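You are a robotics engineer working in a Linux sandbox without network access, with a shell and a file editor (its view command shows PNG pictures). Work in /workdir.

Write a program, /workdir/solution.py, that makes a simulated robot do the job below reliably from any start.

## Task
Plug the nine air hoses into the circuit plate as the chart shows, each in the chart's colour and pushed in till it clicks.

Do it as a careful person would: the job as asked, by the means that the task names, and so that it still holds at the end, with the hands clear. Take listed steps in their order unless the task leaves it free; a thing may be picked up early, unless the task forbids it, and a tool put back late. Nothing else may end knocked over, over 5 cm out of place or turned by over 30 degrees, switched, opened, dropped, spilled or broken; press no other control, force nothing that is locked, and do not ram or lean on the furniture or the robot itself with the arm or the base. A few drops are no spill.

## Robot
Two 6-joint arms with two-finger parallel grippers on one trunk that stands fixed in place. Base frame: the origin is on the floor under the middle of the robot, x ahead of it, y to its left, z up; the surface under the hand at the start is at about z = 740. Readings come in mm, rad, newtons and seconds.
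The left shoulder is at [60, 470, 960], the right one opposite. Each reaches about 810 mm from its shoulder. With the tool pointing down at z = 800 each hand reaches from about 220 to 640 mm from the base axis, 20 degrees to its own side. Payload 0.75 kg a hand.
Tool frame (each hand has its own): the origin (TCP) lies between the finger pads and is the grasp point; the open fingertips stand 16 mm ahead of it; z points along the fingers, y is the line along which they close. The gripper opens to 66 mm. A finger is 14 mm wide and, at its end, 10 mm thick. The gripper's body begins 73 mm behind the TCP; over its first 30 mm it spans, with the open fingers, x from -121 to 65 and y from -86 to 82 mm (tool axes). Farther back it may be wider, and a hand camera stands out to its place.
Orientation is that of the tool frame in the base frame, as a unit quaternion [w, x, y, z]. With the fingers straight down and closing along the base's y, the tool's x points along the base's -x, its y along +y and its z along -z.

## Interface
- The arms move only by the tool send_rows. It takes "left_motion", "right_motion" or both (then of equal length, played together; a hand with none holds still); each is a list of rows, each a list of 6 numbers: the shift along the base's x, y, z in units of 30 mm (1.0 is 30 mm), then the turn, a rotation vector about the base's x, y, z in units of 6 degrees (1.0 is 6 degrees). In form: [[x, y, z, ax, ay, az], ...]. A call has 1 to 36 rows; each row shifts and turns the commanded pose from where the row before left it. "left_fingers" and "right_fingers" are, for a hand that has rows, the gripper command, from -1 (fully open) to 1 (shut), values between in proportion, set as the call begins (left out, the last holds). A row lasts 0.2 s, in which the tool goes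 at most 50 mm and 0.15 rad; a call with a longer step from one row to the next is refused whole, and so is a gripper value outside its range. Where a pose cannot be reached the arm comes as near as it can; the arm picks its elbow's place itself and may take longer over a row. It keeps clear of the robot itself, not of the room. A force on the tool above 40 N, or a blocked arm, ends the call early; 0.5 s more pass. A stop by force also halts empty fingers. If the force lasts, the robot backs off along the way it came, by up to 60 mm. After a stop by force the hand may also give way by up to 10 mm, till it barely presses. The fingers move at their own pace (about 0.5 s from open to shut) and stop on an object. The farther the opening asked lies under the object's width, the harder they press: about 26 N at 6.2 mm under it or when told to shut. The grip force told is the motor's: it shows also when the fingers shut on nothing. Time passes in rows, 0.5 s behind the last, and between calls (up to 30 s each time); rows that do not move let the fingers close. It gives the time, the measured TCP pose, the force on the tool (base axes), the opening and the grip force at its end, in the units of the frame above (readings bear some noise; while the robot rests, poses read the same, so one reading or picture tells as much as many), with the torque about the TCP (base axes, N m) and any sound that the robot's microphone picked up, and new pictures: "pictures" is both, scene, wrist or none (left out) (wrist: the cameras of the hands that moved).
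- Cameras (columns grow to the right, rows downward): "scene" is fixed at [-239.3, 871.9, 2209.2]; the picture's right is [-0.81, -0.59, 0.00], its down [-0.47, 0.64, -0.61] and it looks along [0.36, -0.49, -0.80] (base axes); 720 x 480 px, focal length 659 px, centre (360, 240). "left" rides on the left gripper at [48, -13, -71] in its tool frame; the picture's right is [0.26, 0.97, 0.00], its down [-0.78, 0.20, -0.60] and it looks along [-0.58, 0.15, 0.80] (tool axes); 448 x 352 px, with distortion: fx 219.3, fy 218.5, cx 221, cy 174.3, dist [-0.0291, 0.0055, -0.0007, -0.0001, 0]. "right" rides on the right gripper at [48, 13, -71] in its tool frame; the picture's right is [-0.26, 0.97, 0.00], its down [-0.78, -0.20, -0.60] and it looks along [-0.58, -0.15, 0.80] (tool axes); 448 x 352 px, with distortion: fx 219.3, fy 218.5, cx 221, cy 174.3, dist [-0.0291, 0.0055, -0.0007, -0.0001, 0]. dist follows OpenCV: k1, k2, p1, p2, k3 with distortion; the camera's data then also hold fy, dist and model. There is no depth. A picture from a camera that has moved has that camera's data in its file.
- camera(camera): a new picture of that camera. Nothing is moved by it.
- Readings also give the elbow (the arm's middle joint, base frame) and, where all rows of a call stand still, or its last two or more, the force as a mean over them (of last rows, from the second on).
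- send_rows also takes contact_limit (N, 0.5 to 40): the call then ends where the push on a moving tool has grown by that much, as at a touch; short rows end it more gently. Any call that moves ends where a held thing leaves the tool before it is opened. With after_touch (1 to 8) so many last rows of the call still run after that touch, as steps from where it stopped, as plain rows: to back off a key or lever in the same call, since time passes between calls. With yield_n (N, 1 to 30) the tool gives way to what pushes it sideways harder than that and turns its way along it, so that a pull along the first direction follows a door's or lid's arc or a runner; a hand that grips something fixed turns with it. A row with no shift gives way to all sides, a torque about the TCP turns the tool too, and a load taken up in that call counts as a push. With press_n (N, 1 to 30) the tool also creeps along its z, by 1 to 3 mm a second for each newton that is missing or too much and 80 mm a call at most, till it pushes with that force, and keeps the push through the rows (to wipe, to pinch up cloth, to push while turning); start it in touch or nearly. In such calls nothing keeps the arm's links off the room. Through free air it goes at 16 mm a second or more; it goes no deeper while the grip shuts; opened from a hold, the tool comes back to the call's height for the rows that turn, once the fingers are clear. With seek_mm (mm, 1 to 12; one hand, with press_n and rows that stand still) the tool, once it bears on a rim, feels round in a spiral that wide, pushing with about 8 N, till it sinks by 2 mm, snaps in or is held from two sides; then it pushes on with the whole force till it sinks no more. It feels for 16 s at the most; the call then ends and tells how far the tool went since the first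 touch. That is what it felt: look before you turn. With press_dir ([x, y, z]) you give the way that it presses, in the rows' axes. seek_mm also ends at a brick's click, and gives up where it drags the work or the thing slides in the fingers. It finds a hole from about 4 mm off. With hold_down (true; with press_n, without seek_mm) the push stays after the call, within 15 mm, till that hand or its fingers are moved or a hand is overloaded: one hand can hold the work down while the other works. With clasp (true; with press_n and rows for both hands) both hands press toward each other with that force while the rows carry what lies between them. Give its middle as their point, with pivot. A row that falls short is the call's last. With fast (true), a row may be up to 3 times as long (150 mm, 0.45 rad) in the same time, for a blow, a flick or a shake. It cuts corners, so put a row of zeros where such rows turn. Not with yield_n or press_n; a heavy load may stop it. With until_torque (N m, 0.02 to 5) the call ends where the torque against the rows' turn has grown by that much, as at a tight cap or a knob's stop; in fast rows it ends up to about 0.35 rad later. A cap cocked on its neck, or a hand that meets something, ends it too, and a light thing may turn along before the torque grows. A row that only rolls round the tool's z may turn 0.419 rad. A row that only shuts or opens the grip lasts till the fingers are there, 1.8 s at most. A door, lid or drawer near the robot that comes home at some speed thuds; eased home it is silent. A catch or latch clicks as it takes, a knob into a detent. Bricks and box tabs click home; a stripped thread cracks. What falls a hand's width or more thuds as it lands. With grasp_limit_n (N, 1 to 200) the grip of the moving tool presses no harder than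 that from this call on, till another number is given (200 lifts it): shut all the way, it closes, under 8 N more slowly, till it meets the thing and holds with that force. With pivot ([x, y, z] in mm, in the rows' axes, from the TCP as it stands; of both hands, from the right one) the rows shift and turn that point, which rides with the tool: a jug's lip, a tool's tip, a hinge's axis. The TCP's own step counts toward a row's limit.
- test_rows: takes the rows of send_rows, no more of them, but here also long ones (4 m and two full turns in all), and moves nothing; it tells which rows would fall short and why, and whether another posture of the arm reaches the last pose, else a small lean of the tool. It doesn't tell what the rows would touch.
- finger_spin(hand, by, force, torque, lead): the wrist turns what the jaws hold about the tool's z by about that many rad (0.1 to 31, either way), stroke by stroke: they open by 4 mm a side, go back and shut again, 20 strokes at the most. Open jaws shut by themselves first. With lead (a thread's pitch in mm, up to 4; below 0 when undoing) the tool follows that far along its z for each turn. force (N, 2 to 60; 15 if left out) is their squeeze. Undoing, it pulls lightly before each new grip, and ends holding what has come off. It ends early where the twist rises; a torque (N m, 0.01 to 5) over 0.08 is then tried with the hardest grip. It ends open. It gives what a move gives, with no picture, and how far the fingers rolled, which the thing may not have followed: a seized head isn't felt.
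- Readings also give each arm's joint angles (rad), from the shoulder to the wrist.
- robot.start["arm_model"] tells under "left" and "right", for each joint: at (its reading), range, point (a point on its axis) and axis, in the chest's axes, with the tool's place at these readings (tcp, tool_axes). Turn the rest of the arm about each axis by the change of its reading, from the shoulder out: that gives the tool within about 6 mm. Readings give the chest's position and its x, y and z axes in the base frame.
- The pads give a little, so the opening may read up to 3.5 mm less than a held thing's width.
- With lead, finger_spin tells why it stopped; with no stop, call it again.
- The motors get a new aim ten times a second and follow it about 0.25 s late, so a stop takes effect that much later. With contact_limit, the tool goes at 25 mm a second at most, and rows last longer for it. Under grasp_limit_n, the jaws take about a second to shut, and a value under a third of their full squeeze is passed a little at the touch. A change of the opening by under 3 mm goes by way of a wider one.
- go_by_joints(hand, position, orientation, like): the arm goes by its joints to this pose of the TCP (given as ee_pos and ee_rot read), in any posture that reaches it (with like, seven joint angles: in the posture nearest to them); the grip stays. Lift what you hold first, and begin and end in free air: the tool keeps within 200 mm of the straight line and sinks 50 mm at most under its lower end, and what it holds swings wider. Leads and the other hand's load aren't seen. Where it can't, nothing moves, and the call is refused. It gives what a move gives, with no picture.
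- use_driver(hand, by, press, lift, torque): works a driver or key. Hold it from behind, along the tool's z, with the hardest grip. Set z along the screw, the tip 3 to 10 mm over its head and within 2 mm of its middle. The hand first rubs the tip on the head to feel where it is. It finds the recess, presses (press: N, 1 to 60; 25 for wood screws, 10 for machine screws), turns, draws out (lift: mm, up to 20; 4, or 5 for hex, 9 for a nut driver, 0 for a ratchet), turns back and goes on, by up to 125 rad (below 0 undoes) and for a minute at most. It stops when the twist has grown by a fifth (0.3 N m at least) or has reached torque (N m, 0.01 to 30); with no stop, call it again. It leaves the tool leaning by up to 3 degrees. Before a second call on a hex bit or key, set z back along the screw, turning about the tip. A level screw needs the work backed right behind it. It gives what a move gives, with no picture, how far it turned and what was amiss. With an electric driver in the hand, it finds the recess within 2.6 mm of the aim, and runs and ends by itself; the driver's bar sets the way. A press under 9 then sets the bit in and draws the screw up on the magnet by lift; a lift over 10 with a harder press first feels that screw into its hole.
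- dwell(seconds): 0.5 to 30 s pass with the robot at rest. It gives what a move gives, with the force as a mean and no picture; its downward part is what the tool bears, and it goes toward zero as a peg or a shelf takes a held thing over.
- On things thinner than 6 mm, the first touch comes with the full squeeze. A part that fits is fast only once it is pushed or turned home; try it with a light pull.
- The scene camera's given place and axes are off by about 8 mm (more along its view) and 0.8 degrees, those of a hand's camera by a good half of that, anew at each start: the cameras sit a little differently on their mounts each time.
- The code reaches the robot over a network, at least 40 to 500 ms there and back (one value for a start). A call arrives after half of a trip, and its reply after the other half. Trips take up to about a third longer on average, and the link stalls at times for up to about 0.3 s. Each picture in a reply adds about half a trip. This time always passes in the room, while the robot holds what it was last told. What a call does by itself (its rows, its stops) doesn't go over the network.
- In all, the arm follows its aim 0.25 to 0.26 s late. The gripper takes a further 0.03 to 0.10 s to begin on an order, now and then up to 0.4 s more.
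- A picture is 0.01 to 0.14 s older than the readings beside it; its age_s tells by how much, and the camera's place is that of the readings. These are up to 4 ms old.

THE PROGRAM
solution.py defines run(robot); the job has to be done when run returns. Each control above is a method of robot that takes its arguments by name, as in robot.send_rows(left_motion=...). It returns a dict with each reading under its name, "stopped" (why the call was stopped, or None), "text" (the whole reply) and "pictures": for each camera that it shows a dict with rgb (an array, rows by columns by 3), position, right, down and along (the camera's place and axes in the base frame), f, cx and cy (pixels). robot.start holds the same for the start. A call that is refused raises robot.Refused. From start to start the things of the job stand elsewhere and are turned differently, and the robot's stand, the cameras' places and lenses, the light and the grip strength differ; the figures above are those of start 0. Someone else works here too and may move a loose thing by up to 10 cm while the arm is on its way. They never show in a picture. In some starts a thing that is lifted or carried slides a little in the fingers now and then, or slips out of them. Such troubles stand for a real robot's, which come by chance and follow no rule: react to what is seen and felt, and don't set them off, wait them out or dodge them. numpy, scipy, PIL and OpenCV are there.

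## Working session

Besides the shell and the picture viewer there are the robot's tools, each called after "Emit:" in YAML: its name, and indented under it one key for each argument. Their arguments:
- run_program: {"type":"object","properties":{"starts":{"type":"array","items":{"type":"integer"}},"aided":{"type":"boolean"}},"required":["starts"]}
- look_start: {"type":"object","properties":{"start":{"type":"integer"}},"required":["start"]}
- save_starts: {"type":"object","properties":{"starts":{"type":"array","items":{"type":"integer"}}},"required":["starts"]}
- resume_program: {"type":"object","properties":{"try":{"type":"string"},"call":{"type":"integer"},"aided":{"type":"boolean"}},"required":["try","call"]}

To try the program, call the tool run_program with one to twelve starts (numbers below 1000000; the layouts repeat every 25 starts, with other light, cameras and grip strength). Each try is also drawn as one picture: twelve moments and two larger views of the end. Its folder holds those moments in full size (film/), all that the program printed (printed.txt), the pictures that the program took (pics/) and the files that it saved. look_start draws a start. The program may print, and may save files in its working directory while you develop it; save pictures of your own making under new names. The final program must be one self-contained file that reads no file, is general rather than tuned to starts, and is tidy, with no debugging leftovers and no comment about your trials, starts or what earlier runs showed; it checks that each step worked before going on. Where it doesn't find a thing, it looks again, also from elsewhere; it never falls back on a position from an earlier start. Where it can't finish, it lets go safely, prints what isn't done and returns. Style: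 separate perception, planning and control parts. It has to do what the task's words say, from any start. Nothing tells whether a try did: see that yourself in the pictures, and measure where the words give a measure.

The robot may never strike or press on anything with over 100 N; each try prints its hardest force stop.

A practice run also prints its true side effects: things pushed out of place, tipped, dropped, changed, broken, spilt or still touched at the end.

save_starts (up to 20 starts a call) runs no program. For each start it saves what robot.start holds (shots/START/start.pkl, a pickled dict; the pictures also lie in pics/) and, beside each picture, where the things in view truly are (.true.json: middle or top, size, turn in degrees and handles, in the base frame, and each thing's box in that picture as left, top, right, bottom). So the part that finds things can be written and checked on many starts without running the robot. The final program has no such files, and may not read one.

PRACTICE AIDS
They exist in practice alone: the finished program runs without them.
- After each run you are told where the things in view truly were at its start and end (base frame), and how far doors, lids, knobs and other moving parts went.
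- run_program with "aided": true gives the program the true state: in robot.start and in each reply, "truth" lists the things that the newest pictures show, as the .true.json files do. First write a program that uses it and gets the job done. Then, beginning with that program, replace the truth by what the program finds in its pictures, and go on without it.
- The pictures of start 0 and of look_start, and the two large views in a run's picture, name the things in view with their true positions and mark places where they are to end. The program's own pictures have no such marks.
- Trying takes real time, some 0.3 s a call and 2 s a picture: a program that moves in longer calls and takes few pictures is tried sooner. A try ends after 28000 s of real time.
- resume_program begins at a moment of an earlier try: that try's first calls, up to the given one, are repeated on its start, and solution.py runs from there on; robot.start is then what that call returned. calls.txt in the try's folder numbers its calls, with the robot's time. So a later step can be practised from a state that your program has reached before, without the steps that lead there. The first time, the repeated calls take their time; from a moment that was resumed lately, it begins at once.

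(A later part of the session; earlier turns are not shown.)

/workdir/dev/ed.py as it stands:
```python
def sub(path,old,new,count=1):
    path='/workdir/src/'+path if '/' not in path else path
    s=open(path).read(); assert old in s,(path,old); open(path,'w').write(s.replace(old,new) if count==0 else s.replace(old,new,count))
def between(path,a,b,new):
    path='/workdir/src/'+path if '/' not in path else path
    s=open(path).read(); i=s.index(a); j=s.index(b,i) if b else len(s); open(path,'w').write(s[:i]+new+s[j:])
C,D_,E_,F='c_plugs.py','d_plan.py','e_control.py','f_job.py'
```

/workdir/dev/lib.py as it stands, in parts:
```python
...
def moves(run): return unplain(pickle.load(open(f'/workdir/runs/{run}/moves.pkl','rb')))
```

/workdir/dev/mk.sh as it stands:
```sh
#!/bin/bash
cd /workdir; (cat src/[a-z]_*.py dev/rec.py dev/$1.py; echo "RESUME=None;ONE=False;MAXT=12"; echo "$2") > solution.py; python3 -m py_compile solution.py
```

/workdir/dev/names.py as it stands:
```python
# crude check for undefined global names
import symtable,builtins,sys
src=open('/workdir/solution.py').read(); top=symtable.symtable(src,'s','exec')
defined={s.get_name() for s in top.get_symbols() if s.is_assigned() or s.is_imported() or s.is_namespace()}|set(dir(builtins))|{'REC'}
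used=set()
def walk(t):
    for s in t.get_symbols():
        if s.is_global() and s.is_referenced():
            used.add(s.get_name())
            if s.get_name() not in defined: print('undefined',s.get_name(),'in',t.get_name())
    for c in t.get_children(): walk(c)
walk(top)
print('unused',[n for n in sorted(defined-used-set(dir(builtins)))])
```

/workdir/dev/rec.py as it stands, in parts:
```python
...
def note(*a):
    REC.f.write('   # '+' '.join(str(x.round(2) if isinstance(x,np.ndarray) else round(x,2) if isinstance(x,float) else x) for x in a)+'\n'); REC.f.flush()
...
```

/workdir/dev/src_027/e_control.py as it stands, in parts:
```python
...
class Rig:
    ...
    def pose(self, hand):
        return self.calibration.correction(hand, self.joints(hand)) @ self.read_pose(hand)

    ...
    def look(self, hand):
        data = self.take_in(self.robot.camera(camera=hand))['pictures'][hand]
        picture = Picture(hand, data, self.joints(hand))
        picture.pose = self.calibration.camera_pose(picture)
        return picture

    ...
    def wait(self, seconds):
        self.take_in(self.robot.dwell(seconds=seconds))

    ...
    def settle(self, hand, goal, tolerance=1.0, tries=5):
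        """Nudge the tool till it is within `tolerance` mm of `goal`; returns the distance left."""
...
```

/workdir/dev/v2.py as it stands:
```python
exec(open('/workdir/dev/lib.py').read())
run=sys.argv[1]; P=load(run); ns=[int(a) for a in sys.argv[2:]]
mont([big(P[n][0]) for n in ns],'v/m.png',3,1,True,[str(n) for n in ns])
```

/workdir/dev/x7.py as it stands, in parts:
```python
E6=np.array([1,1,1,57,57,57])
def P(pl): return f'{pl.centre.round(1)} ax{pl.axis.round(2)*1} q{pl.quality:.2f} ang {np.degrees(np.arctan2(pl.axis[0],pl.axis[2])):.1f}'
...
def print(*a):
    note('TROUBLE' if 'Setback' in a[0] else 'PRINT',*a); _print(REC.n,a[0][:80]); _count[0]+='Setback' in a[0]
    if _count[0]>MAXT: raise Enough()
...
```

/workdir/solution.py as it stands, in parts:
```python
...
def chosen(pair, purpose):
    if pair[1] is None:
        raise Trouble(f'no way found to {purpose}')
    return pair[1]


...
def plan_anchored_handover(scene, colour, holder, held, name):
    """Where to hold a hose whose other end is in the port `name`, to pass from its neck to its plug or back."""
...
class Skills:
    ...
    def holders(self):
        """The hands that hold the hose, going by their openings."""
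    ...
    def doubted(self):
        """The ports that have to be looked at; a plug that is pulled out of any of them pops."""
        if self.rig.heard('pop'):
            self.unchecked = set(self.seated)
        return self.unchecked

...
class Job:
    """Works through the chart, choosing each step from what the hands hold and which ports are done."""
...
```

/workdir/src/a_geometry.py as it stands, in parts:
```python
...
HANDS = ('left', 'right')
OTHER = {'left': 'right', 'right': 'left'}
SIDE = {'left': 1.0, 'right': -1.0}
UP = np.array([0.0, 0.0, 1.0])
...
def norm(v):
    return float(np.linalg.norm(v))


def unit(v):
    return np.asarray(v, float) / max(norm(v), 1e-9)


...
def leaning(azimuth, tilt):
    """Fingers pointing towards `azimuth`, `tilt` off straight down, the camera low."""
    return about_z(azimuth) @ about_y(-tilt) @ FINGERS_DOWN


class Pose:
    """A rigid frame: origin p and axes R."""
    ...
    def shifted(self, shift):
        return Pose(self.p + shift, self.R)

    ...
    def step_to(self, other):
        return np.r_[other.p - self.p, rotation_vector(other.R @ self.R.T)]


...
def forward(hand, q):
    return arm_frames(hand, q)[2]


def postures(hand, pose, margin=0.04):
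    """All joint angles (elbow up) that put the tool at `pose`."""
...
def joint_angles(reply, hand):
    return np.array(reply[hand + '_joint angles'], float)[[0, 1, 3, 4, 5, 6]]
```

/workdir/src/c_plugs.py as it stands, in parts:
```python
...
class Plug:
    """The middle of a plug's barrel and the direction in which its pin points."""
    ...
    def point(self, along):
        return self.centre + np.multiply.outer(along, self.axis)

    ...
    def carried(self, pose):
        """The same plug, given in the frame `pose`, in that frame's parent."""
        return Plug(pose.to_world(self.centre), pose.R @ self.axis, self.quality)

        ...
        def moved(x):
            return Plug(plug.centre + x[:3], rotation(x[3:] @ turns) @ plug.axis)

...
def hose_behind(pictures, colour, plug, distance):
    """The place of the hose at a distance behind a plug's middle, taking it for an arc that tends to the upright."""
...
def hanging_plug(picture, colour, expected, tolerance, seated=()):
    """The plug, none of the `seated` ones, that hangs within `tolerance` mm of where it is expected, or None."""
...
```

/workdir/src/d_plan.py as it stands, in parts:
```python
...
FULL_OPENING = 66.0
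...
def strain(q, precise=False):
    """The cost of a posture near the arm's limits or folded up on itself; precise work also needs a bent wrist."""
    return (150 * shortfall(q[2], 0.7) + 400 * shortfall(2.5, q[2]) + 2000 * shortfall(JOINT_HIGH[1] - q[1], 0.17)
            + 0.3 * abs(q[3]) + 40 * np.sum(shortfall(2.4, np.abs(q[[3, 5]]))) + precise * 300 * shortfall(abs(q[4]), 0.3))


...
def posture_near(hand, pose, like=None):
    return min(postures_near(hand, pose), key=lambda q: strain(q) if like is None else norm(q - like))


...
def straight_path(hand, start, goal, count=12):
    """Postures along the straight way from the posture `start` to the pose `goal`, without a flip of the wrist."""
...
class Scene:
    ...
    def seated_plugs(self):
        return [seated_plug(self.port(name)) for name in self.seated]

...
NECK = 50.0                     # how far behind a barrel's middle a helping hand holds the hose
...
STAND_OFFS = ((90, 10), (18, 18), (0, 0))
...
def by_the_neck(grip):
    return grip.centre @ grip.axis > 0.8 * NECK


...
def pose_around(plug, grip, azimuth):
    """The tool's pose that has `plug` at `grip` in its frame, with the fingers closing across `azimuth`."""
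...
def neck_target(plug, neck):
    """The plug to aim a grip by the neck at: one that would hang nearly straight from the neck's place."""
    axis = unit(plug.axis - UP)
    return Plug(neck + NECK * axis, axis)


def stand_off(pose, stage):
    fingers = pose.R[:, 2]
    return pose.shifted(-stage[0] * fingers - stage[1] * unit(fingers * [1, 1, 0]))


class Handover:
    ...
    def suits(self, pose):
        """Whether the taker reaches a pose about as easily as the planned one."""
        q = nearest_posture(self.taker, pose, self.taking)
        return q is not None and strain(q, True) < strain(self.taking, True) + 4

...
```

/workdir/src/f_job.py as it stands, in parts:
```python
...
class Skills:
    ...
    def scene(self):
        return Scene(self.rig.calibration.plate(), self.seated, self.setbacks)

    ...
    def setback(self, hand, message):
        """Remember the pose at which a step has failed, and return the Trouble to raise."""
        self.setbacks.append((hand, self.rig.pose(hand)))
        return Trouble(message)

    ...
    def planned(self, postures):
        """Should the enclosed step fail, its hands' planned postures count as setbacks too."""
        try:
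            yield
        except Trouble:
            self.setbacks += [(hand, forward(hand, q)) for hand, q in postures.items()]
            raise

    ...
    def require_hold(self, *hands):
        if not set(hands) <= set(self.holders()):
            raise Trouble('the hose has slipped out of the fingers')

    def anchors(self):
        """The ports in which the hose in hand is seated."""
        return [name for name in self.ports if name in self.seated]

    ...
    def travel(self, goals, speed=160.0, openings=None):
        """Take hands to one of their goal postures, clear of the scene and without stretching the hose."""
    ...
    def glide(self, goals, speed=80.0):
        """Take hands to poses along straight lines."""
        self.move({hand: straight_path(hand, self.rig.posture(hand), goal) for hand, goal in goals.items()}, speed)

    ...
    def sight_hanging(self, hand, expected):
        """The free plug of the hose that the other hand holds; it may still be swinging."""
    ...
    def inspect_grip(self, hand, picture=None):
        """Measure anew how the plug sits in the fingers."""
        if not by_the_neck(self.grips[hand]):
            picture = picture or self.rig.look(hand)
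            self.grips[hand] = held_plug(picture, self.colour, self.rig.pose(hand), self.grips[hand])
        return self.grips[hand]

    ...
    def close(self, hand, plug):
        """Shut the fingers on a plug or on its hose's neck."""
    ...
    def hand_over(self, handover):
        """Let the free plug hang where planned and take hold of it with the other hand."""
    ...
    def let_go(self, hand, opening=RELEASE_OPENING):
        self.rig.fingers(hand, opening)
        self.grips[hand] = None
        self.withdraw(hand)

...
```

```bash
cd /workdir; cat > /tmp/e1.py <<'EOF'
exec(open('/workdir/dev/ed.py').read())
between(F,"    def sight_hanging(","    def inspect_grip(",'''    def sight_hanging(self, hand, expected):
        """The free plug of the hose that the other hand holds, and the picture of it; it may still be swinging."""
        tolerance = min(28 + 4 * len(self.setbacks), 70) if self.anchors() else 70
        for _ in range(3):
            self.require_hold(OTHER[hand])
            picture = self.rig.look(hand)
            plug = hanging_plug(picture, self.colour, expected, tolerance, self.scene.seated_plugs())
            note('hanging', plug and P(plug))
            if plug:
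                return plug, picture
            self.rig.wait(1.5)
        raise self.setback(hand, 'the hanging plug is not in view')

    def sight_offered(self, hand, expected, grip):
        """The plug that the other hand offers, and the plug at which to aim `grip` to take it."""
        if self.anchors() and by_the_neck(grip):
            plug, pictures = expected, [self.rig.look(either) for either in HANDS]
        else:
            plug, *pictures = self.sight_hanging(hand, expected)
        if by_the_neck(grip):
            note('neck', hose_behind(pictures, self.colour, plug, NECK) - plug.point(-NECK))
        return plug, neck_target(plug, hose_behind(pictures, self.colour, plug, NECK)) if by_the_neck(grip) else plug

''')
between(F,"    def hand_over(","    def let_go(",'''    def hand_over(self, handover):
        """Let the free plug hang where planned and take hold of it with the other hand."""
        rig, holder, taker, grip = self.rig, handover.holder, handover.taker, handover.grip

        def goal():
            return pose_around(target, grip, handover.azimuth)

        with self.planned({holder: handover.holding, taker: handover.taking}):
            self.travel({holder: [handover.holding]})
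            target = self.grips[holder].carried(rig.pose(holder)) if self.anchors() else Plug(handover.place, -UP)
            self.travel({taker: [posture_near(taker, stand_off(goal(), STAND_OFFS[0]), handover.taking)]},
                        openings={taker: FULL_OPENING})
            plug, target = self.sight_offered(taker, target, grip)
            if not self.anchors() and not handover.suits(goal()):
                note('SHIFT', handover.place - plug.centre)
                self.glide({holder: rig.pose(holder).shifted(handover.place - plug.centre)}, 30.0)
                plug, target = self.sight_offered(taker, Plug(handover.place, plug.axis), grip)
            for stage, calm in zip(STAND_OFFS[1:], (12, 6)):
                for _ in range(4):
                    self.glide({taker: stand_off(goal(), stage)})
                    before, (plug, target) = target, self.sight_offered(taker, plug, grip)
                    if norm(target.centre - before.centre) < calm:
                        break
                    rig.wait(1.0)
            rig.settle(taker, goal(), 1.5, 3)
            self.close(taker, target)
        if not self.anchors():
            self.glide({holder: rig.pose(holder).shifted(-45 * UP)})

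''')
EOF
python3 /tmp/e1.py; python3 dev/names.py; ls runs/028_start87 | head -30; grep -n "CHECKPOINT" runs/028_start87/log.txt | head -20; head -5 runs/028_start87/calls.txt; grep -n -E "^ *(8[0-9]|9[0-9]|1[0-9][0-9])" runs/028_start87/calls.txt | head -3; wc -l runs/028_start87/calls.txt
```

```text
unused ['D', 'copy', 'run']
calls.txt
cp_0.pkl
cp_109.pkl
cp_121.pkl
cp_133.pkl
cp_15.pkl
cp_19.pkl
cp_32.pkl
cp_46.pkl
cp_59.pkl
cp_81.pkl
cp_84.pkl
cp_97.pkl
film
film.png
log.txt
moves.pkl
pics
pics.seq
printed.txt
solution.py
2:   # CHECKPOINT 0 0
30:   # CHECKPOINT 15 15
51:   # CHECKPOINT 19 19
73:   # CHECKPOINT 32 32
99:   # CHECKPOINT 46 46
125:   # CHECKPOINT 59 59
160:   # CHECKPOINT 81 81
176:   # CHECKPOINT 84 84
197:   # CHECKPOINT 97 97
217:   # CHECKPOINT 109 109
237:   # CHECKPOINT 121 121
257:   # CHECKPOINT 133 133
1 1.8 s go_by_joints
2 3.2 s go_by_joints
3 6.5 s send_rows
4 6.6 s camera
5 10.2 s send_rows
80:80 161.2 s camera
81:81 164.1 s send_rows
82:82 164.2 s camera
527 runs/028_start87/calls.txt
```

```bash
cd /workdir; grep -E "^[0-9]+ " runs/028_start87/log.txt | tail -1 | cut -c1-100; grep -E "^84 |^81 |^59 " runs/028_start87/log.txt | cut -c1-100; tail -2 runs/028_start87/calls.txt; tail -22 runs/028_start87/solution.py | cut -c1-200
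```

```text
139 send_rows t=1142.7 left n=3 p=[201.0, -114.1, 956.4] F=[-1.0, -5.6, -4.2] w=0.1 {'left_fingers':
59 send_rows t=901.6 left n=18 p=[335.5, 324.1, 1034.9] F=[3.4, -2.2, -0.9] w=26.4   
81 send_rows t=951.4 right n=25 p=[337.4, -228.5, 837.1] F=[-0.1, -0.2, -3.7] w=12.4   
84 send_rows t=959.6 left n=14 p=[333.5, 327.1, 1030.3] F=[5.3, -2.4, 1.7] w=66.0   
526 1141.0 s send_rows
527 1142.7 s send_rows
def _step2(self):
    save(self,str(REC.n)); _step(self)
Job.step=_step2
_print=print; _count=[0]
def print(*a):
    note('TROUBLE' if 'Setback' in a[0] else 'PRINT',*a); _print(REC.n,a[0][:80]); _count[0]+='Setback' in a[0]
    if _count[0]>MAXT: raise Enough()
def go(robot):
    try:
        if RESUME:
            job=reload(robot,RESUME); job.prepare=lambda: None
            if ONE: job.connect(job.skills.colour,job.skills.ports); save(job,str(REC.n)); return
        else: job=Job(robot)
        job.run(); save(job,str(REC.n))
    except Enough: pass
def run(robot): harness(go,robot)
RESUME=None;ONE=False;MAXT=12
RESUME='027_start87/cp_388.pkl';MAXT=4
_wb=way_back; _k=[0]
def way_back(scene,hand,pose,opening):
    _k[0]+=1; w=_wb(scene,hand,pose,opening); note('way back',[(x.p-pose.p).round() for x in w])
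    return [pose.shifted(50*UP)] if _k[0]==1 else w
```

```bash
cd /workdir; dev/mk.sh x7 "RESUME='028_start87/cp_84.pkl';ONE=True;MAXT=4"
```

```text
(no output)
```

Emit:
resume_program:
  try: "028_start87"
  call: 472

```text
start 87: the program ran to its end; ended at 1141 s after 80 calls; force stops 0; side effects: none; picture: runs/029_start87/film.png
truly, at the start (base frame, mm): air hose middle [442.0, 385.0, 743.0]; hose plug middle [297.0, 372.0, 747.0], turned -85.0 degrees; hose plug middle [587.0, 398.0, 747.0], turned -85.0 degrees; air hose middle [530.0, 338.0, 743.0]; hose plug middle [388.0, 306.0, 747.0], turned -81.0 degrees; hose plug middle [670.0, 376.0, 747.0], turned -75.0 degrees; air hose middle [445.0, 297.0, 743.0]; hose plug middle [300.0, 290.0, 747.0], turned -87.0 degrees; hose plug middle [590.0, 305.0, 747.0], turned -87.0 degrees; air hose middle [465.0, 251.0, 743.0]; hose plug middle [345.0, 242.0, 747.0], turned -86.0 degrees; hose plug middle [585.0, 260.0, 747.0], turned -86.0 degrees; air hose middle [353.0, 185.0, 743.0]; hose plug middle [233.0, 194.0, 747.0], turned -94.0 degrees; hose plug middle [473.0, 175.0, 747.0], turned -94.0 degrees; air hose middle [490.0, -382.0, 744.0]
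truly, at the end (base frame, mm): air hose middle [442.0, 385.0, 743.0]; hose plug middle [297.0, 372.0, 747.0], turned -85.0 degrees; hose plug middle [587.0, 398.0, 747.0], turned -85.0 degrees; air hose middle [442.0, -225.0, 818.0]; hose plug middle [371.0, -212.0, 790.0], turned 120.0 degrees; hose plug middle [400.0, -242.0, 805.0], turned 104.0 degrees; air hose middle [300.0, -96.0, 833.0]; hose plug middle [360.0, -69.0, 806.0], turned -135.0 degrees; hose plug middle [293.0, -69.0, 805.0], turned 3.0 degrees; air hose middle [397.0, -168.0, 871.0]; hose plug middle [374.0, -134.0, 805.0], turned -117.0 degrees; hose plug middle [400.0, -198.0, 805.0], turned -128.0 degrees; air hose middle [353.0, 185.0, 743.0]; hose plug middle [233.0, 194.0, 747.0], turned -94.0 degrees; hose plug middle [473.0, 175.0, 747.0], turned -94.0 degrees; air hose middle [423.0, -112.0, 867.0]
14 Setback: the fingers have missed the plug
31 Setback: the fingers have missed the plug
```

```bash
cd /workdir; cut -c1-200 runs/029_start87/log.txt
```

```text
   # >> begin blue ('P3', 'R1')
   # CHECKPOINT 0 0
   # >> hand_over
1 send_rows t=973.7 right n=29 p=[313.1, -180.7, 901.0] F=[-4.8, -0.8, 2.6] w=12.4   
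2 send_rows t=977.9 left n=17 p=[285.2, -75.4, 1005.4] F=[-2.8, 6.3, 0.5] w=65.9 {'left_fingers': -1.0}  
3 camera {'camera': 'left'}
4 camera {'camera': 'right'}
   # neck [ 8.33  2.27 -1.89]
5 send_rows t=980.8 left n=8 p=[298.4, -125.5, 960.1] F=[-4.9, 8.4, 1.5] w=65.9   
6 camera {'camera': 'left'}
7 camera {'camera': 'right'}
   # neck [ 6.5  10.85 -4.29]
8 send_rows t=983.1 left n=5 p=[298.7, -148.4, 948.2] F=[-5.0, 9.1, 0.6] w=65.9   
9 camera {'camera': 'left'}
10 camera {'camera': 'right'}
   # neck [ 6.39 12.08 -5.13]
   # >> settle left
11 send_rows t=985.0 left n=3 p=[298.0, -149.8, 950.1] F=[4.2, -7.9, -2.1] w=65.9   
12 send_rows t=986.3 left n=2 p=[295.8, -147.6, 944.6] F=[4.4, -8.3, -2.3] w=65.9   
13 send_rows t=987.4 left n=2 p=[294.9, -147.0, 944.5] F=[1.4, -5.0, -3.2] w=65.9   
   # left [ 2.07 -0.65  3.26 -0.51 -0.34  0.18]
   # >> close left
14 send_rows t=989.1 left n=3 p=[295.3, -147.0, 945.7] F=[1.2, -4.8, -2.4] w=0.0 {'left_fingers': 1.0}  
   # TROUBLE Setback: the fingers have missed the plug
   # >> regroup
15 dwell t=990.7  {'seconds': 1.0}  
16 send_rows t=992.2 left n=3 p=[294.9, -146.5, 946.4] F=[1.3, -1.9, -1.9] w=26.0 {'left_fingers': 0.21212121212121215}  
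17 send_rows t=994.4 left n=7 p=[292.6, -99.7, 979.9] F=[4.8, -9.4, -1.2] w=26.0   
18 send_rows t=998.5 left n=17 p=[334.3, 324.7, 1030.5] F=[5.1, -3.3, -0.1] w=26.0   
19 camera {'camera': 'right'}
   # CHECKPOINT 19 19
   # >> hand_over
20 send_rows t=1012.5 right n=16 p=[252.7, -107.4, 894.9] F=[0.1, -1.1, -5.8] w=12.4   
21 send_rows t=1017.4 left n=21 p=[289.2, -5.3, 1000.7] F=[-5.4, 7.1, -0.7] w=65.8 {'left_fingers': -1.0}  
22 camera {'camera': 'left'}
23 camera {'camera': 'right'}
   # neck [ 3.89 -2.34 -0.46]
24 send_rows t=1020.3 left n=8 p=[269.8, -53.2, 957.9] F=[-3.8, 7.4, 0.5] w=65.8   
25 camera {'camera': 'left'}
26 camera {'camera': 'right'}
   # neck [ 3.89 -2.34 -0.46]
27 send_rows t=1022.8 left n=6 p=[256.3, -83.0, 948.7] F=[-4.5, 6.7, 0.6] w=65.8   
28 camera {'camera': 'left'}
29 camera {'camera': 'right'}
   # neck [ 2.33 -3.89 -0.44]
   # >> settle left
30 send_rows t=1024.5 left n=2 p=[254.6, -85.0, 949.1] F=[-4.6, 7.4, 0.0] w=65.8   
   # left [-0.24 -0.5   0.73 -0.36  0.09 -0.19]
   # >> close left
31 send_rows t=1026.2 left n=3 p=[254.9, -85.9, 949.9] F=[-3.3, 4.6, 1.6] w=0.0 {'left_fingers': 1.0}  
   # TROUBLE Setback: the fingers have missed the plug
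   # >> regroup
32 dwell t=1027.9  {'seconds': 1.0}  
33 send_rows t=1029.4 left n=3 p=[255.1, -86.4, 950.1] F=[-2.3, 3.5, 1.6] w=25.8 {'left_fingers': 0.21212121212121215}  
34 send_rows t=1031.5 left n=7 p=[259.4, -76.0, 997.0] F=[-0.2, -1.1, -4.3] w=25.8   
35 send_rows t=1033.4 left n=6 p=[276.8, -43.3, 1026.4] F=[5.0, -8.1, -0.8] w=25.8   
36 send_rows t=1038.4 left n=21 p=[334.3, 323.9, 1030.1] F=[5.1, -3.8, 1.4] w=25.8   
37 camera {'camera': 'right'}
   # CHECKPOINT 37 37
   # >> hand_over
38 send_rows t=1051.6 right n=11 p=[257.1, -47.8, 874.3] F=[-2.1, -4.0, 3.9] w=12.4   
39 send_rows t=1056.6 left n=19 p=[260.8, 61.4, 980.4] F=[-0.1, 0.8, 2.0] w=66.1 {'left_fingers': -1.0}  
40 camera {'camera': 'left'}
41 camera {'camera': 'right'}
   # neck [  0.7  -13.57  -4.93]
42 send_rows t=1059.5 left n=8 p=[253.2, -0.5, 932.7] F=[-2.8, 5.2, 1.5] w=66.1   
43 camera {'camera': 'left'}
44 camera {'camera': 'right'}
   # neck [ -0.72 -14.68  -5.95]
45 send_rows t=1062.0 left n=6 p=[246.7, -34.9, 921.7] F=[-3.1, 6.5, 0.5] w=66.1   
46 camera {'camera': 'left'}
47 camera {'camera': 'right'}
   # neck [ -2.06 -15.68  -7.14]
   # >> settle left
48 send_rows t=1063.7 left n=2 p=[244.7, -38.2, 922.8] F=[-1.1, 3.7, -0.2] w=66.1   
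49 send_rows t=1064.7 left n=2 p=[244.4, -36.6, 921.1] F=[-0.6, -1.4, 2.4] w=66.1   
   # left [-0.45 -0.13  0.75 -0.16  0.37  0.11]
   # >> close left
50 send_rows t=1066.4 left n=3 p=[243.9, -36.3, 919.9] F=[-0.2, -1.3, 1.2] w=2.5 {'left_fingers': 1.0}  
   # expected [38.3 -0.  36.4] ax[ 0.8  -0.    0.59] q0.00 ang 53.5 got [39.6 -0.7 36.8] ax[ 0.81 -0.01  0.59] q0.00 ang 53.8
   # CHECKPOINT 50 50
   # >> let_go right
51 send_rows t=1067.9 right n=3 p=[257.3, -46.0, 874.0] F=[-0.2, -2.6, 1.0] w=26.4 {'right_fingers': 0.21212121212121215}  
52 send_rows t=1070.1 right n=7 p=[225.1, -92.3, 893.5] F=[1.4, 4.8, -5.4] w=26.4   
53 send_rows t=1075.1 right n=19 p=[326.5, -335.5, 1025.1] F=[-4.3, -2.3, -2.7] w=26.4   
   # CHECKPOINT 53 53
   # >> hand_over
54 send_rows t=1086.2 left n=4 p=[242.8, -19.1, 931.3] F=[3.7, -6.7, -3.2] w=2.6   
55 send_rows t=1090.6 right n=15 p=[175.3, -76.0, 934.5] F=[0.0, 2.0, 1.8] w=66.1 {'right_fingers': -1.0}  
56 camera {'camera': 'right'}
   # hanging [256.3   0.1 885.9] ax[-0.1   0.12 -0.99] q1.00 ang -174.2
57 send_rows t=1093.7 right n=9 p=[237.3, -34.4, 898.4] F=[-0.4, -5.8, 2.4] w=66.1   
58 camera {'camera': 'right'}
   # hanging [248.6  -3.8 889.7] ax[-0.07  0.16 -0.99] q0.98 ang -176.2
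59 send_rows t=1096.1 right n=5 p=[256.3, -20.9, 892.6] F=[-2.3, -6.3, 1.9] w=66.1   
60 camera {'camera': 'right'}
   # hanging [247.5  -3.9 890.4] ax[-0.05  0.17 -0.99] q0.98 ang -177.3
   # >> settle right
   # left [-0.88 -1.08  0.52  0.56 -1.11  0.18]
   # >> close right
61 send_rows t=1098.5 right n=3 p=[263.0, -22.9, 891.7] F=[0.5, -4.5, 1.7] w=12.4 {'right_fingers': 1.0}  
62 camera {'camera': 'right'}
   # expected [4.7 4.  3.6] ax[ 0.8  -0.01  0.6 ] q0.98 ang 53.0 got [2.6 0.1 9. ] ax[ 0.8  -0.02  0.61] q0.69 ang 52.7
   # CHECKPOINT 62 62
   # >> let_go left
63 send_rows t=1100.4 left n=3 p=[249.1, -14.7, 932.4] F=[4.1, -3.2, -2.2] w=26.3 {'left_fingers': 0.21212121212121215}  
64 send_rows t=1102.5 left n=7 p=[257.3, 32.4, 970.1] F=[5.0, -7.3, -2.1] w=26.4   
65 send_rows t=1107.7 left n=19 p=[333.6, 324.1, 1030.8] F=[4.9, -3.6, 2.5] w=26.4   
   # CHECKPOINT 65 65
   # >> bring_second right R1
66 send_rows t=1116.6 right n=36 p=[357.2, -262.0, 965.9] F=[-5.0, -1.3, -1.0] w=12.3   
67 send_rows t=1118.5 right n=6 p=[407.5, -248.2, 909.8] F=[-6.2, -1.2, 0.6] w=12.3   
   # >> plug_in
68 send_rows t=1121.0 right n=9 p=[406.9, -246.5, 846.3] F=[-1.6, -0.7, 2.0] w=12.3   
69 camera {'camera': 'right'}
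   # held [3.1 0.5 7.8] ax[ 0.79 -0.02  0.61] q0.58 ang 52.6 port True [-0.17  0.02  0.18]
70 send_rows t=1122.7 right n=3 p=[407.3, -244.7, 836.4] F=[-5.7, -2.2, 2.5] w=12.3   
71 send_rows t=1123.9 right n=2 p=[407.7, -243.9, 831.8] F=[-5.3, -1.4, 1.6] w=12.3   
72 send_rows t=1125.2 right n=3 p=[408.3, -245.1, 833.1] F=[-1.6, 1.2, -3.3] w=12.3   
   # above [-0.19  0.4   3.8 ] for [-0.5 -0.   0. ]
73 send_rows t=1126.7 right n=4 p=[409.5, -245.1, 828.0] F=[-6.0, -2.1, 4.8] w=12.3   
   # landing [-1.02 -0.36 -1.31]
74 send_rows t=1127.8 right n=2 p=[409.8, -245.3, 825.2] F=[-3.0, -0.5, 9.5] w=12.3   
   # push 5 [ 1.07 -0.71 -4.07]
75 send_rows t=1128.8 right n=2 p=[410.0, -245.1, 823.8] F=[-5.4, -2.4, 13.9] w=12.3   
   # push 8 [ 0.93 -0.44 -5.48]
76 send_rows t=1129.9 right n=2 p=[410.3, -244.9, 820.6] F=[-3.9, -2.3, 17.9] w=12.3   {'heard': 'snap'}
   # push 11 [ 0.8  -0.11 -8.69]
   # SEATED R1 right 0 [-1.02 -0.36 -1.31] [-0.6  -0.54 -8.69]
77 send_rows t=1131.2 right n=3 p=[410.3, -244.8, 820.6] F=[-3.2, -1.9, 3.0] w=12.3   
   # >> let_go right
78 send_rows t=1132.8 right n=3 p=[410.6, -244.7, 820.4] F=[-2.1, -0.9, 1.2] w=26.5 {'right_fingers': 0.21212121212121215}  
79 send_rows t=1134.9 right n=7 p=[442.1, -281.8, 854.3] F=[0.8, -1.2, -3.3] w=26.5   
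80 send_rows t=1140.5 right n=24 p=[325.3, -333.0, 1025.9] F=[5.9, 2.4, 2.1] w=26.5   
   # CHECKPOINT 80 80
   # real 278.95
```

```bash
cd /workdir; sed -n 125,176p runs/028_start87/log.txt | cut -c1-160; export OMP_NUM_THREADS=1; python3 dev/v2.py 029_start87 3 4 6 7 9 10 22 23 28 29 46 47
```

```text
   # CHECKPOINT 59 59
   # >> retrieve
60 send_rows t=904.6 right n=10 p=[314.0, -115.7, 971.3] F=[-6.5, -7.2, -2.2] w=65.9 {'right_fingers': -1.0}  
61 camera {'camera': 'right'}
62 send_rows t=906.7 right n=6 p=[314.3, -186.2, 970.3] F=[6.5, 6.7, -0.1] w=65.9   
63 camera {'camera': 'right'}
64 send_rows t=909.7 right n=9 p=[324.8, -334.4, 1026.5] F=[4.6, 3.4, 1.0] w=65.9   
   # loose [ 345.9 -225.5  755.8] ax[ 0.03 -0.37 -0.93] q0.83 ang 177.9 False False
   # cost 63.04
65 send_rows t=914.4 right n=10 p=[363.9, -117.9, 964.5] F=[-5.8, -6.6, -1.9] w=65.9 {'right_fingers': -1.0}  
66 camera {'camera': 'right'}
67 send_rows t=916.5 right n=6 p=[362.9, -186.4, 962.3] F=[7.1, 6.6, 0.0] w=65.9   
68 camera {'camera': 'right'}
69 send_rows t=919.1 right n=8 p=[324.3, -332.3, 1025.3] F=[4.9, 3.0, 2.2] w=65.9   
   # loose [ 340.5 -227.1  764.7] ax[0.57 0.72 0.39] q0.96 ang 55.6 False False
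   # cost 21.35
   # retrieve [ 340.5 -227.1  764.7] ax[0.57 0.72 0.39] q0.96 ang 55.6 right [ 0.   0.  10.7] ax[0.95 0.   0.32] q0.00 ang 71.2 [0.56 0.4  2.52 2.57 0.54 0.26]
70 send_rows t=927.0 right n=29 p=[316.4, -279.3, 827.8] F=[1.6, 0.7, 1.2] w=28.1 {'right_fingers': 0.1515151515151515}  
71 send_rows t=929.3 right n=8 p=[328.1, -259.1, 795.8] F=[-2.7, -2.1, 4.0] w=28.1   
72 camera {'camera': 'right'}
   # refit [ 342.9 -227.3  764.1] ax[0.71 0.62 0.33] q0.98 ang 65.4
73 send_rows t=931.5 right n=6 p=[340.1, -245.6, 780.5] F=[-3.5, -3.7, 2.6] w=28.1   
74 camera {'camera': 'right'}
   # refit [ 343.5 -226.8  763.9] ax[0.79 0.58 0.19] q1.00 ang 76.3
   # >> settle right
75 send_rows t=933.3 right n=4 p=[344.5, -238.6, 778.2] F=[-0.3, -2.6, -5.2] w=28.1   
76 send_rows t=934.6 right n=3 p=[348.3, -239.2, 776.4] F=[-5.8, -3.2, 6.1] w=27.7   
77 send_rows t=935.9 right n=3 p=[348.4, -239.4, 776.3] F=[-3.5, -3.5, 15.1] w=28.1   
   # left [-1.59  0.71 -1.74 -0.    0.21 -0.09]
   # >> close right
78 send_rows t=937.4 right n=3 p=[351.1, -243.1, 776.0] F=[-1.0, -4.4, 8.3] w=12.5 {'right_fingers': 1.0}  
79 camera {'camera': 'right'}
   # expected [-1.7 -6.1 11.8] ax[ 0.95 -0.01  0.33] q1.00 ang 70.9 got [-2.7  0.4 12.6] ax[0.95 0.02 0.32] q0.92 ang 71.5
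80 send_rows t=945.7 right n=36 p=[325.2, -214.4, 811.0] F=[3.8, 3.1, -3.3] w=12.4   {'heard': 'pop'}
81 send_rows t=951.4 right n=25 p=[337.4, -228.5, 837.1] F=[-0.1, -0.2, -3.7] w=12.4   
   # CHECKPOINT 81 81
   # >> check_ports
82 send_rows t=955.4 left n=14 p=[245.8, -42.2, 955.9] F=[-3.4, 9.7, -1.7] w=66.0 {'left_fingers': -1.0}  
83 camera {'camera': 'left'}
84 send_rows t=959.6 left n=14 p=[333.5, 327.1, 1030.3] F=[5.3, -2.4, 1.7] w=66.0   
   # checked C2 True
   # checked V4 True
   # checked V2 True
   # checked A1 True
   # checked V1 True
   # checked B1 True
   # checked P3 True
   # checked P2 True
   # checked V12 True
   # checked R2 True
   # unchecked {'C1', 'A2', 'B2'}
   # CHECKPOINT 84 84
```

View /workdir/v/m.png

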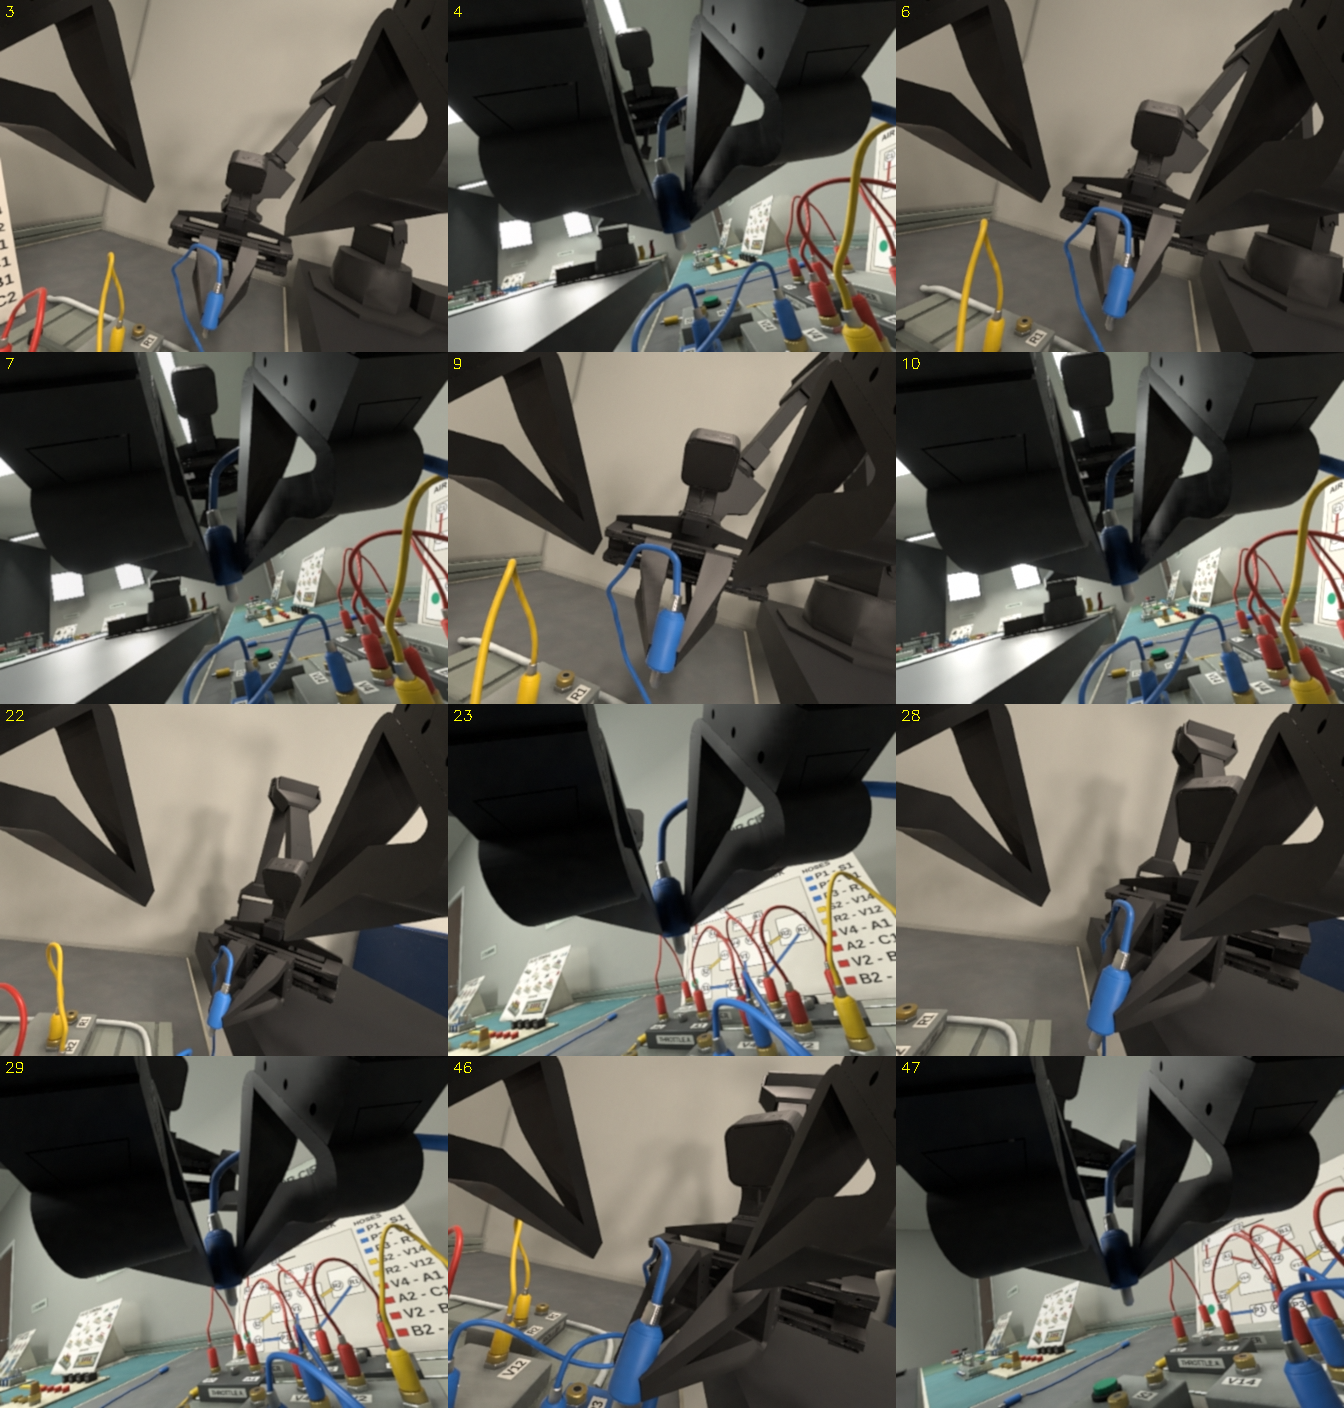

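```bash
cd /workdir; export OMP_NUM_THREADS=1; cat > /tmp/t.py <<'EOF'
exec(open('/workdir/dev/lib.py').read())
M=moves('028_start87')
for n,h,c,o,k in M:
    if n==78: q=joint_angles(o,h); print(q)
p=forward('right',q)
goal=p.shifted(60*UP+0.15*(np.array([293,-110,792])-np.array([343.5,-226.8,763.9])))
path=straight_path('right',q,goal)
for i,x in enumerate(path):
    print(x, (p.moved(p.step_to(goal)*i/12)).step_to(forward('right',x))*E6)
# random checks
rng=np.random.default_rng(0); worst=[]
for t in range(300):
    h=HANDS[t%2]
    pose=Pose([rng.uniform(250,600),rng.uniform(-250,250),rng.uniform(770,950)],leaning(-SIDE[h]*rng.uniform(0,2),rng.uniform(0.2,1.1)))
    qs=postures(h,pose)
    if not qs: continue
    q=min(qs,key=strain)
    if strain(q)>20: continue
    goal=pose.shifted(unit(rng.normal(size=3))*60)
    path=straight_path(h,q,goal)
    e=goal.step_to(forward(h,path[-1])); worst.append((norm(e[:3]),norm(e[3:]),np.abs(np.diff(path,axis=0)).max()))
w=np.array(worst); print(len(w),np.percentile(w,[50,90,97,100],axis=0))
EOF
python3 /tmp/t.py
```

```text
[0.65 0.33 2.43 3.   0.16 0.27]Traceback (most recent call last):
  File "/tmp/t.py", line 9, in <module>
    print(x, (p.moved(p.step_to(goal)*i/12)).step_to(forward('right',x))*E6)
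                                                                         ^^
NameError: name 'E6' is not defined
```

```bash
cd /workdir; export OMP_NUM_THREADS=1; sed -i '1a E6=np.array([1,1,1,57,57,57])' /tmp/t.py; python3 /tmp/t.py
```

```text
[0.65 0.33 2.43 3.   0.16 0.27]
[0.65 0.33 2.43 3.   0.16 0.27] [0. 0. 0. 0. 0. 0.]
[0.65 0.31 2.43 3.   0.14 0.28] [-0. -0. -0.  0.  0. -0.]
[0.66 0.29 2.43 3.   0.12 0.28] [ 0.  0.  0.  0.  0. -0.]
[0.67 0.27 2.42 3.   0.09 0.29] [ 0.  0. -0.  0.  0. -0.]
[0.67 0.25 2.42 3.   0.07 0.29] [ 0.  0.  0.  0.  0. -0.]
[0.68 0.23 2.42 3.   0.05 0.3 ] [ 0.  0.  0.  0.  0. -0.]
[0.68 0.21 2.42 2.99 0.03 0.31] [-0. -0. -0. -0.  0. -0.]
[0.69 0.19 2.41 2.96 0.01 0.34] [ 0.  0.  0.  0. -0. -0.]
[ 0.69  0.18  2.41  3.04 -0.01  0.28] [ 0.  0.  0.  0. -0.  0.]
[ 0.7   0.16  2.41  3.02 -0.03  0.3 ] [-0. -0.  0. -0.  0.  0.]
[ 0.71  0.14  2.4   3.01 -0.06  0.31] [ 0.  0.  0.  0. -0.  0.]
[ 0.71  0.13  2.4   3.01 -0.08  0.32] [ 0.  0.  0.  0. -0.  0.]
[ 0.72  0.11  2.39  3.01 -0.1   0.32] [ 0.  0.  0.  0. -0.  0.]
192 [[ 0.    0.    0.02]
 [ 0.    0.    0.07]
 [ 2.75  0.15  0.25]
 [64.62  0.37  0.62]]
```

```bash
cd /workdir; export OMP_NUM_THREADS=1; cat > /tmp/t.py <<'EOF'
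exec(open('/workdir/dev/lib.py').read())
E6=np.array([1,1,1,57,57,57])
for q4 in (2.6,2.8,2.9,3.02,-2.9):
    q=np.array([0.65,0.33,2.43,q4,0.16,0.27]); p=forward('right',q)
    goal=p.shifted(60*UP+0.15*(np.array([293,-110,792])-np.array([343.5,-226.8,763.9])))
    path=straight_path('right',q,goal)
    print(q4,path[-1],goal.step_to(forward('right',path[-1]))*E6, np.abs(np.diff(path,axis=0)).max())
EOF
python3 /tmp/t.py
cat > dev/force.py <<'EOF'
_s2=Job.step_to_second_port; _done=set()
def _s2b(self):
    sk=self.skills; h=sk.holders()
    if sk.ports not in _done and len(h)==1 and not by_the_neck(sk.grips[h[0]]) and not sk.doubted():
        _done.add(sk.ports); note('FORCED')
        sk.hand_over(chosen(plan_anchored_handover(sk.scene, sk.colour, h[0], sk.grips[h[0]], sk.anchors()[0]), 'change grips'))
    else: _s2(self)
Job.step_to_second_port=_s2b
EOF
dev/mk.sh x7 "MAXT=10"; cat dev/force.py >> solution.py
```

```text
2.6 [0.72 0.11 2.4  0.4  0.12 2.54] [ 0.  0.  0.  0. -0. -0.] 0.3363227343802331
2.8 [0.72 0.11 2.44 1.71 0.01 1.43] [-0.11 -0.06 -0.38  2.08 -2.85 -0.25] 0.479695047946201
2.9 [ 0.74  0.11  2.43  2.13 -0.04  1.12] [-0.13  0.01 -0.28  0.89 -2.79 -0.75] 0.4912289493979355
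3.02 [ 0.72  0.11  2.4   2.98 -0.1   0.37] [ 0.  0.  0.  0. -0. -0.] 0.3024565512048227
-2.9 [ 0.72  0.11  2.4  -0.62  0.13 -1.96] [-0.  0.  0.  0. -0.  0.] 0.35555507305316203
```

Emit:
run_program:
  starts: [77,83,84,87]

```text
start 77: the program ran to its end; ended at 1719 s after 822 calls; force stops 0; side effects: none; picture: runs/030_start77/film.png
truly, at the start (base frame, mm): air hose middle [492.0, 298.0, 743.0]; hose plug middle [347.0, 286.0, 747.0], turned -86.0 degrees; hose plug middle [637.0, 310.0, 747.0], turned -85.0 degrees; air hose middle [412.0, 274.0, 750.0]; hose plug middle [275.0, 311.0, 747.0], turned -94.0 degrees; hose plug middle [528.0, 194.0, 750.0], turned -135.0 degrees; air hose middle [423.0, 258.0, 743.0]; hose plug middle [278.0, 256.0, 747.0], turned -89.0 degrees; hose plug middle [568.0, 260.0, 747.0], turned -89.0 degrees; air hose middle [380.0, 217.0, 743.0]; hose plug middle [259.0, 216.0, 747.0], turned -90.0 degrees; hose plug middle [500.0, 215.0, 747.0], turned -90.0 degrees; air hose middle [420.0, 170.0, 743.0]; hose plug middle [300.0, 167.0, 747.0], turned -88.0 degrees; hose plug middle [540.0, 171.0, 747.0], turned -90.0 degrees; air hose middle [533.0, -331.0, 748.0]
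truly, at the end (base frame, mm): air hose middle [345.0, -184.0, 872.0]; hose plug middle [293.0, -112.0, 805.0], turned -152.0 degrees; hose plug middle [400.0, -242.0, 806.0], turned -150.0 degrees; air hose middle [303.0, 37.0, 835.0]; hose plug middle [293.0, -27.0, 806.0], turned 130.0 degrees; hose plug middle [293.0, 64.0, 805.0], turned 178.0 degrees; air hose middle [297.0, -93.0, 843.0]; hose plug middle [361.0, -71.0, 806.0], turned -138.0 degrees; hose plug middle [293.0, -70.0, 805.0], turned -3.0 degrees; air hose middle [393.0, -172.0, 871.0]; hose plug middle [398.0, -198.0, 805.0], turned -42.0 degrees; hose plug middle [374.0, -134.0, 805.0], turned 36.0 degrees; air hose middle [338.0, 14.0, 849.0]; hose plug middle [339.0, 64.0, 806.0], turned -103.0 degrees; hose plug middle [375.0, -6.0, 805.0], turned 20.0 degrees; air hose middle [423.0, -9.0, 862.0]
108 Setback: a move has failed: stopped in row 1 (right hand): the held thing left t
222 Setback: the plug has shifted in the fingers
822 All nine hoses are plugged in.

start 83: the program ran to its end; ended at 902 s after 465 calls; force stops 0; side effects: air red2 a is still touched; air red2 hose is still touched; picture: runs/030_start83/film.png
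truly, at the start (base frame, mm): air hose middle [547.0, 321.0, 743.0]; hose plug middle [402.0, 328.0, 747.0], turned -93.0 degrees; hose plug middle [692.0, 313.0, 747.0], turned -93.0 degrees; air hose middle [501.0, 274.0, 743.0]; hose plug middle [356.0, 290.0, 747.0], turned -96.0 degrees; hose plug middle [645.0, 258.0, 747.0], turned -96.0 degrees; air hose middle [490.0, 232.0, 743.0]; hose plug middle [346.0, 246.0, 747.0], turned -96.0 degrees; hose plug middle [635.0, 218.0, 747.0], turned -96.0 degrees; air hose middle [464.0, 198.0, 743.0]; hose plug middle [344.0, 212.0, 747.0], turned -97.0 degrees; hose plug middle [583.0, 184.0, 747.0], turned -97.0 degrees; air hose middle [460.0, 145.0, 743.0]; hose plug middle [340.0, 153.0, 747.0], turned -94.0 degrees; hose plug middle [580.0, 137.0, 747.0], turned -94.0 degrees; air hose middle [452.0, -356.0, 743.0]
truly, at the end (base frame, mm): air hose middle [547.0, 321.0, 743.0]; hose plug middle [402.0, 328.0, 747.0], turned -93.0 degrees; hose plug middle [692.0, 313.0, 747.0], turned -93.0 degrees; air hose middle [501.0, 274.0, 743.0]; hose plug middle [356.0, 290.0, 747.0], turned -96.0 degrees; hose plug middle [645.0, 258.0, 747.0], turned -96.0 degrees; air hose middle [490.0, 232.0, 743.0]; hose plug middle [346.0, 246.0, 747.0], turned -96.0 degrees; hose plug middle [635.0, 218.0, 747.0], turned -96.0 degrees; air hose middle [464.0, 198.0, 743.0]; hose plug middle [344.0, 212.0, 747.0], turned -97.0 degrees; hose plug middle [583.0, 184.0, 747.0], turned -97.0 degrees; air hose middle [460.0, 145.0, 743.0]; hose plug middle [340.0, 153.0, 747.0], turned -94.0 degrees; hose plug middle [580.0, 137.0, 747.0], turned -94.0 degrees; air hose middle [452.0, -356.0, 743.0]
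80 Setback: the plug has shifted in the fingers
95 Setback: the fingers have missed the plug
112 Setback: the fingers have missed the plug
129 Setback: the fingers have missed the plug
170 Setback: the plug has shifted in the fingers
187 Setback: the fingers have missed the plug
205 Setback: the fingers have missed the plug
226 Setback: the fingers have missed the plug
247 Setback: the fingers have missed the plug
459 Setback: the plug has shifted in the fingers
465 Setback: the plug has shifted in the fingers

start 84: the program ran to its end; ended at 1459 s after 648 calls; force stops 0; side effects: none; picture: runs/030_start84/film.png
truly, at the start (base frame, mm): air hose middle [547.0, 399.0, 743.0]; hose plug middle [402.0, 411.0, 747.0], turned -95.0 degrees; hose plug middle [692.0, 387.0, 747.0], turned -95.0 degrees; air hose middle [502.0, 307.0, 743.0]; hose plug middle [357.0, 308.0, 747.0], turned -90.0 degrees; hose plug middle [648.0, 305.0, 747.0], turned -91.0 degrees; air hose middle [459.0, 272.0, 743.0]; hose plug middle [313.0, 269.0, 747.0], turned -89.0 degrees; hose plug middle [604.0, 274.0, 747.0], turned -89.0 degrees; air hose middle [445.0, 213.0, 743.0]; hose plug middle [325.0, 212.0, 747.0], turned -90.0 degrees; hose plug middle [565.0, 214.0, 747.0], turned -90.0 degrees; air hose middle [518.0, 193.0, 743.0]; hose plug middle [398.0, 199.0, 747.0], turned -93.0 degrees; hose plug middle [638.0, 187.0, 747.0], turned -93.0 degrees; air hose middle [492.0, -336.0, 743.0]
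truly, at the end (base frame, mm): air hose middle [358.0, 8.0, 880.0]; hose plug middle [342.0, 64.0, 806.0], turned -142.0 degrees; hose plug middle [342.0, -28.0, 805.0], turned 111.0 degrees; air hose middle [387.0, -72.0, 878.0]; hose plug middle [342.0, -69.0, 805.0], turned -113.0 degrees; hose plug middle [411.0, -71.0, 805.0], turned 51.0 degrees; air hose middle [386.0, -186.0, 865.0]; hose plug middle [448.0, -242.0, 805.0], turned -56.0 degrees; hose plug middle [343.0, -112.0, 806.0], turned 10.0 degrees; air hose middle [446.0, -172.0, 871.0]; hose plug middle [449.0, -198.0, 806.0], turned -71.0 degrees; hose plug middle [425.0, -134.0, 805.0], turned 54.0 degrees; air hose middle [415.0, 33.0, 862.0]; hose plug middle [425.0, -6.0, 805.0], turned -134.0 degrees; hose plug middle [387.0, 63.0, 805.0], turned 114.0 degrees; air hose middle [476.0, -112.0, 870.0]
648 All nine hoses are plugged in.

start 87: the program ran to its end; ended at 1573 s after 766 calls; force stops 0; side effects: none; picture: runs/030_start87/film.png
truly, at the start (base frame, mm): air hose middle [442.0, 385.0, 743.0]; hose plug middle [297.0, 372.0, 747.0], turned -85.0 degrees; hose plug middle [587.0, 398.0, 747.0], turned -85.0 degrees; air hose middle [530.0, 338.0, 743.0]; hose plug middle [388.0, 306.0, 747.0], turned -81.0 degrees; hose plug middle [670.0, 376.0, 747.0], turned -75.0 degrees; air hose middle [445.0, 297.0, 743.0]; hose plug middle [300.0, 290.0, 747.0], turned -87.0 degrees; hose plug middle [590.0, 305.0, 747.0], turned -87.0 degrees; air hose middle [465.0, 251.0, 743.0]; hose plug middle [345.0, 242.0, 747.0], turned -86.0 degrees; hose plug middle [585.0, 260.0, 747.0], turned -86.0 degrees; air hose middle [353.0, 185.0, 743.0]; hose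 plug middle [233.0, 194.0, 747.0], turned -94.0 degrees; hose plug middle [473.0, 175.0, 747.0], turned -94.0 degrees; air hose middle [490.0, -382.0, 744.0]
truly, at the end (base frame, mm): air hose middle [316.0, 33.0, 854.0]; hose plug middle [293.0, 64.0, 806.0], turned -160.0 degrees; hose plug middle [293.0, -28.0, 805.0], turned 34.0 degrees; air hose middle [336.0, -176.0, 868.0]; hose plug middle [293.0, -112.0, 806.0], turned -172.0 degrees; hose plug middle [400.0, -242.0, 806.0], turned -133.0 degrees; air hose middle [300.0, -87.0, 849.0]; hose plug middle [361.0, -70.0, 805.0], turned -69.0 degrees; hose plug middle [293.0, -71.0, 805.0], turned -25.0 degrees; air hose middle [398.0, -168.0, 870.0]; hose plug middle [374.0, -134.0, 805.0], turned -116.0 degrees; hose plug middle [398.0, -198.0, 806.0], turned 170.0 degrees; air hose middle [363.0, 33.0, 867.0]; hose plug middle [375.0, -5.0, 805.0], turned -143.0 degrees; hose plug middle [336.0, 63.0, 805.0], turned 138.0 degrees; air hose middle [426.0, -114.0, 867.0]
635 Setback: a move has failed: the way is out of reach
706 Setback: a move has failed: the way is out of reach
764 All nine hoses are plugged in.
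```

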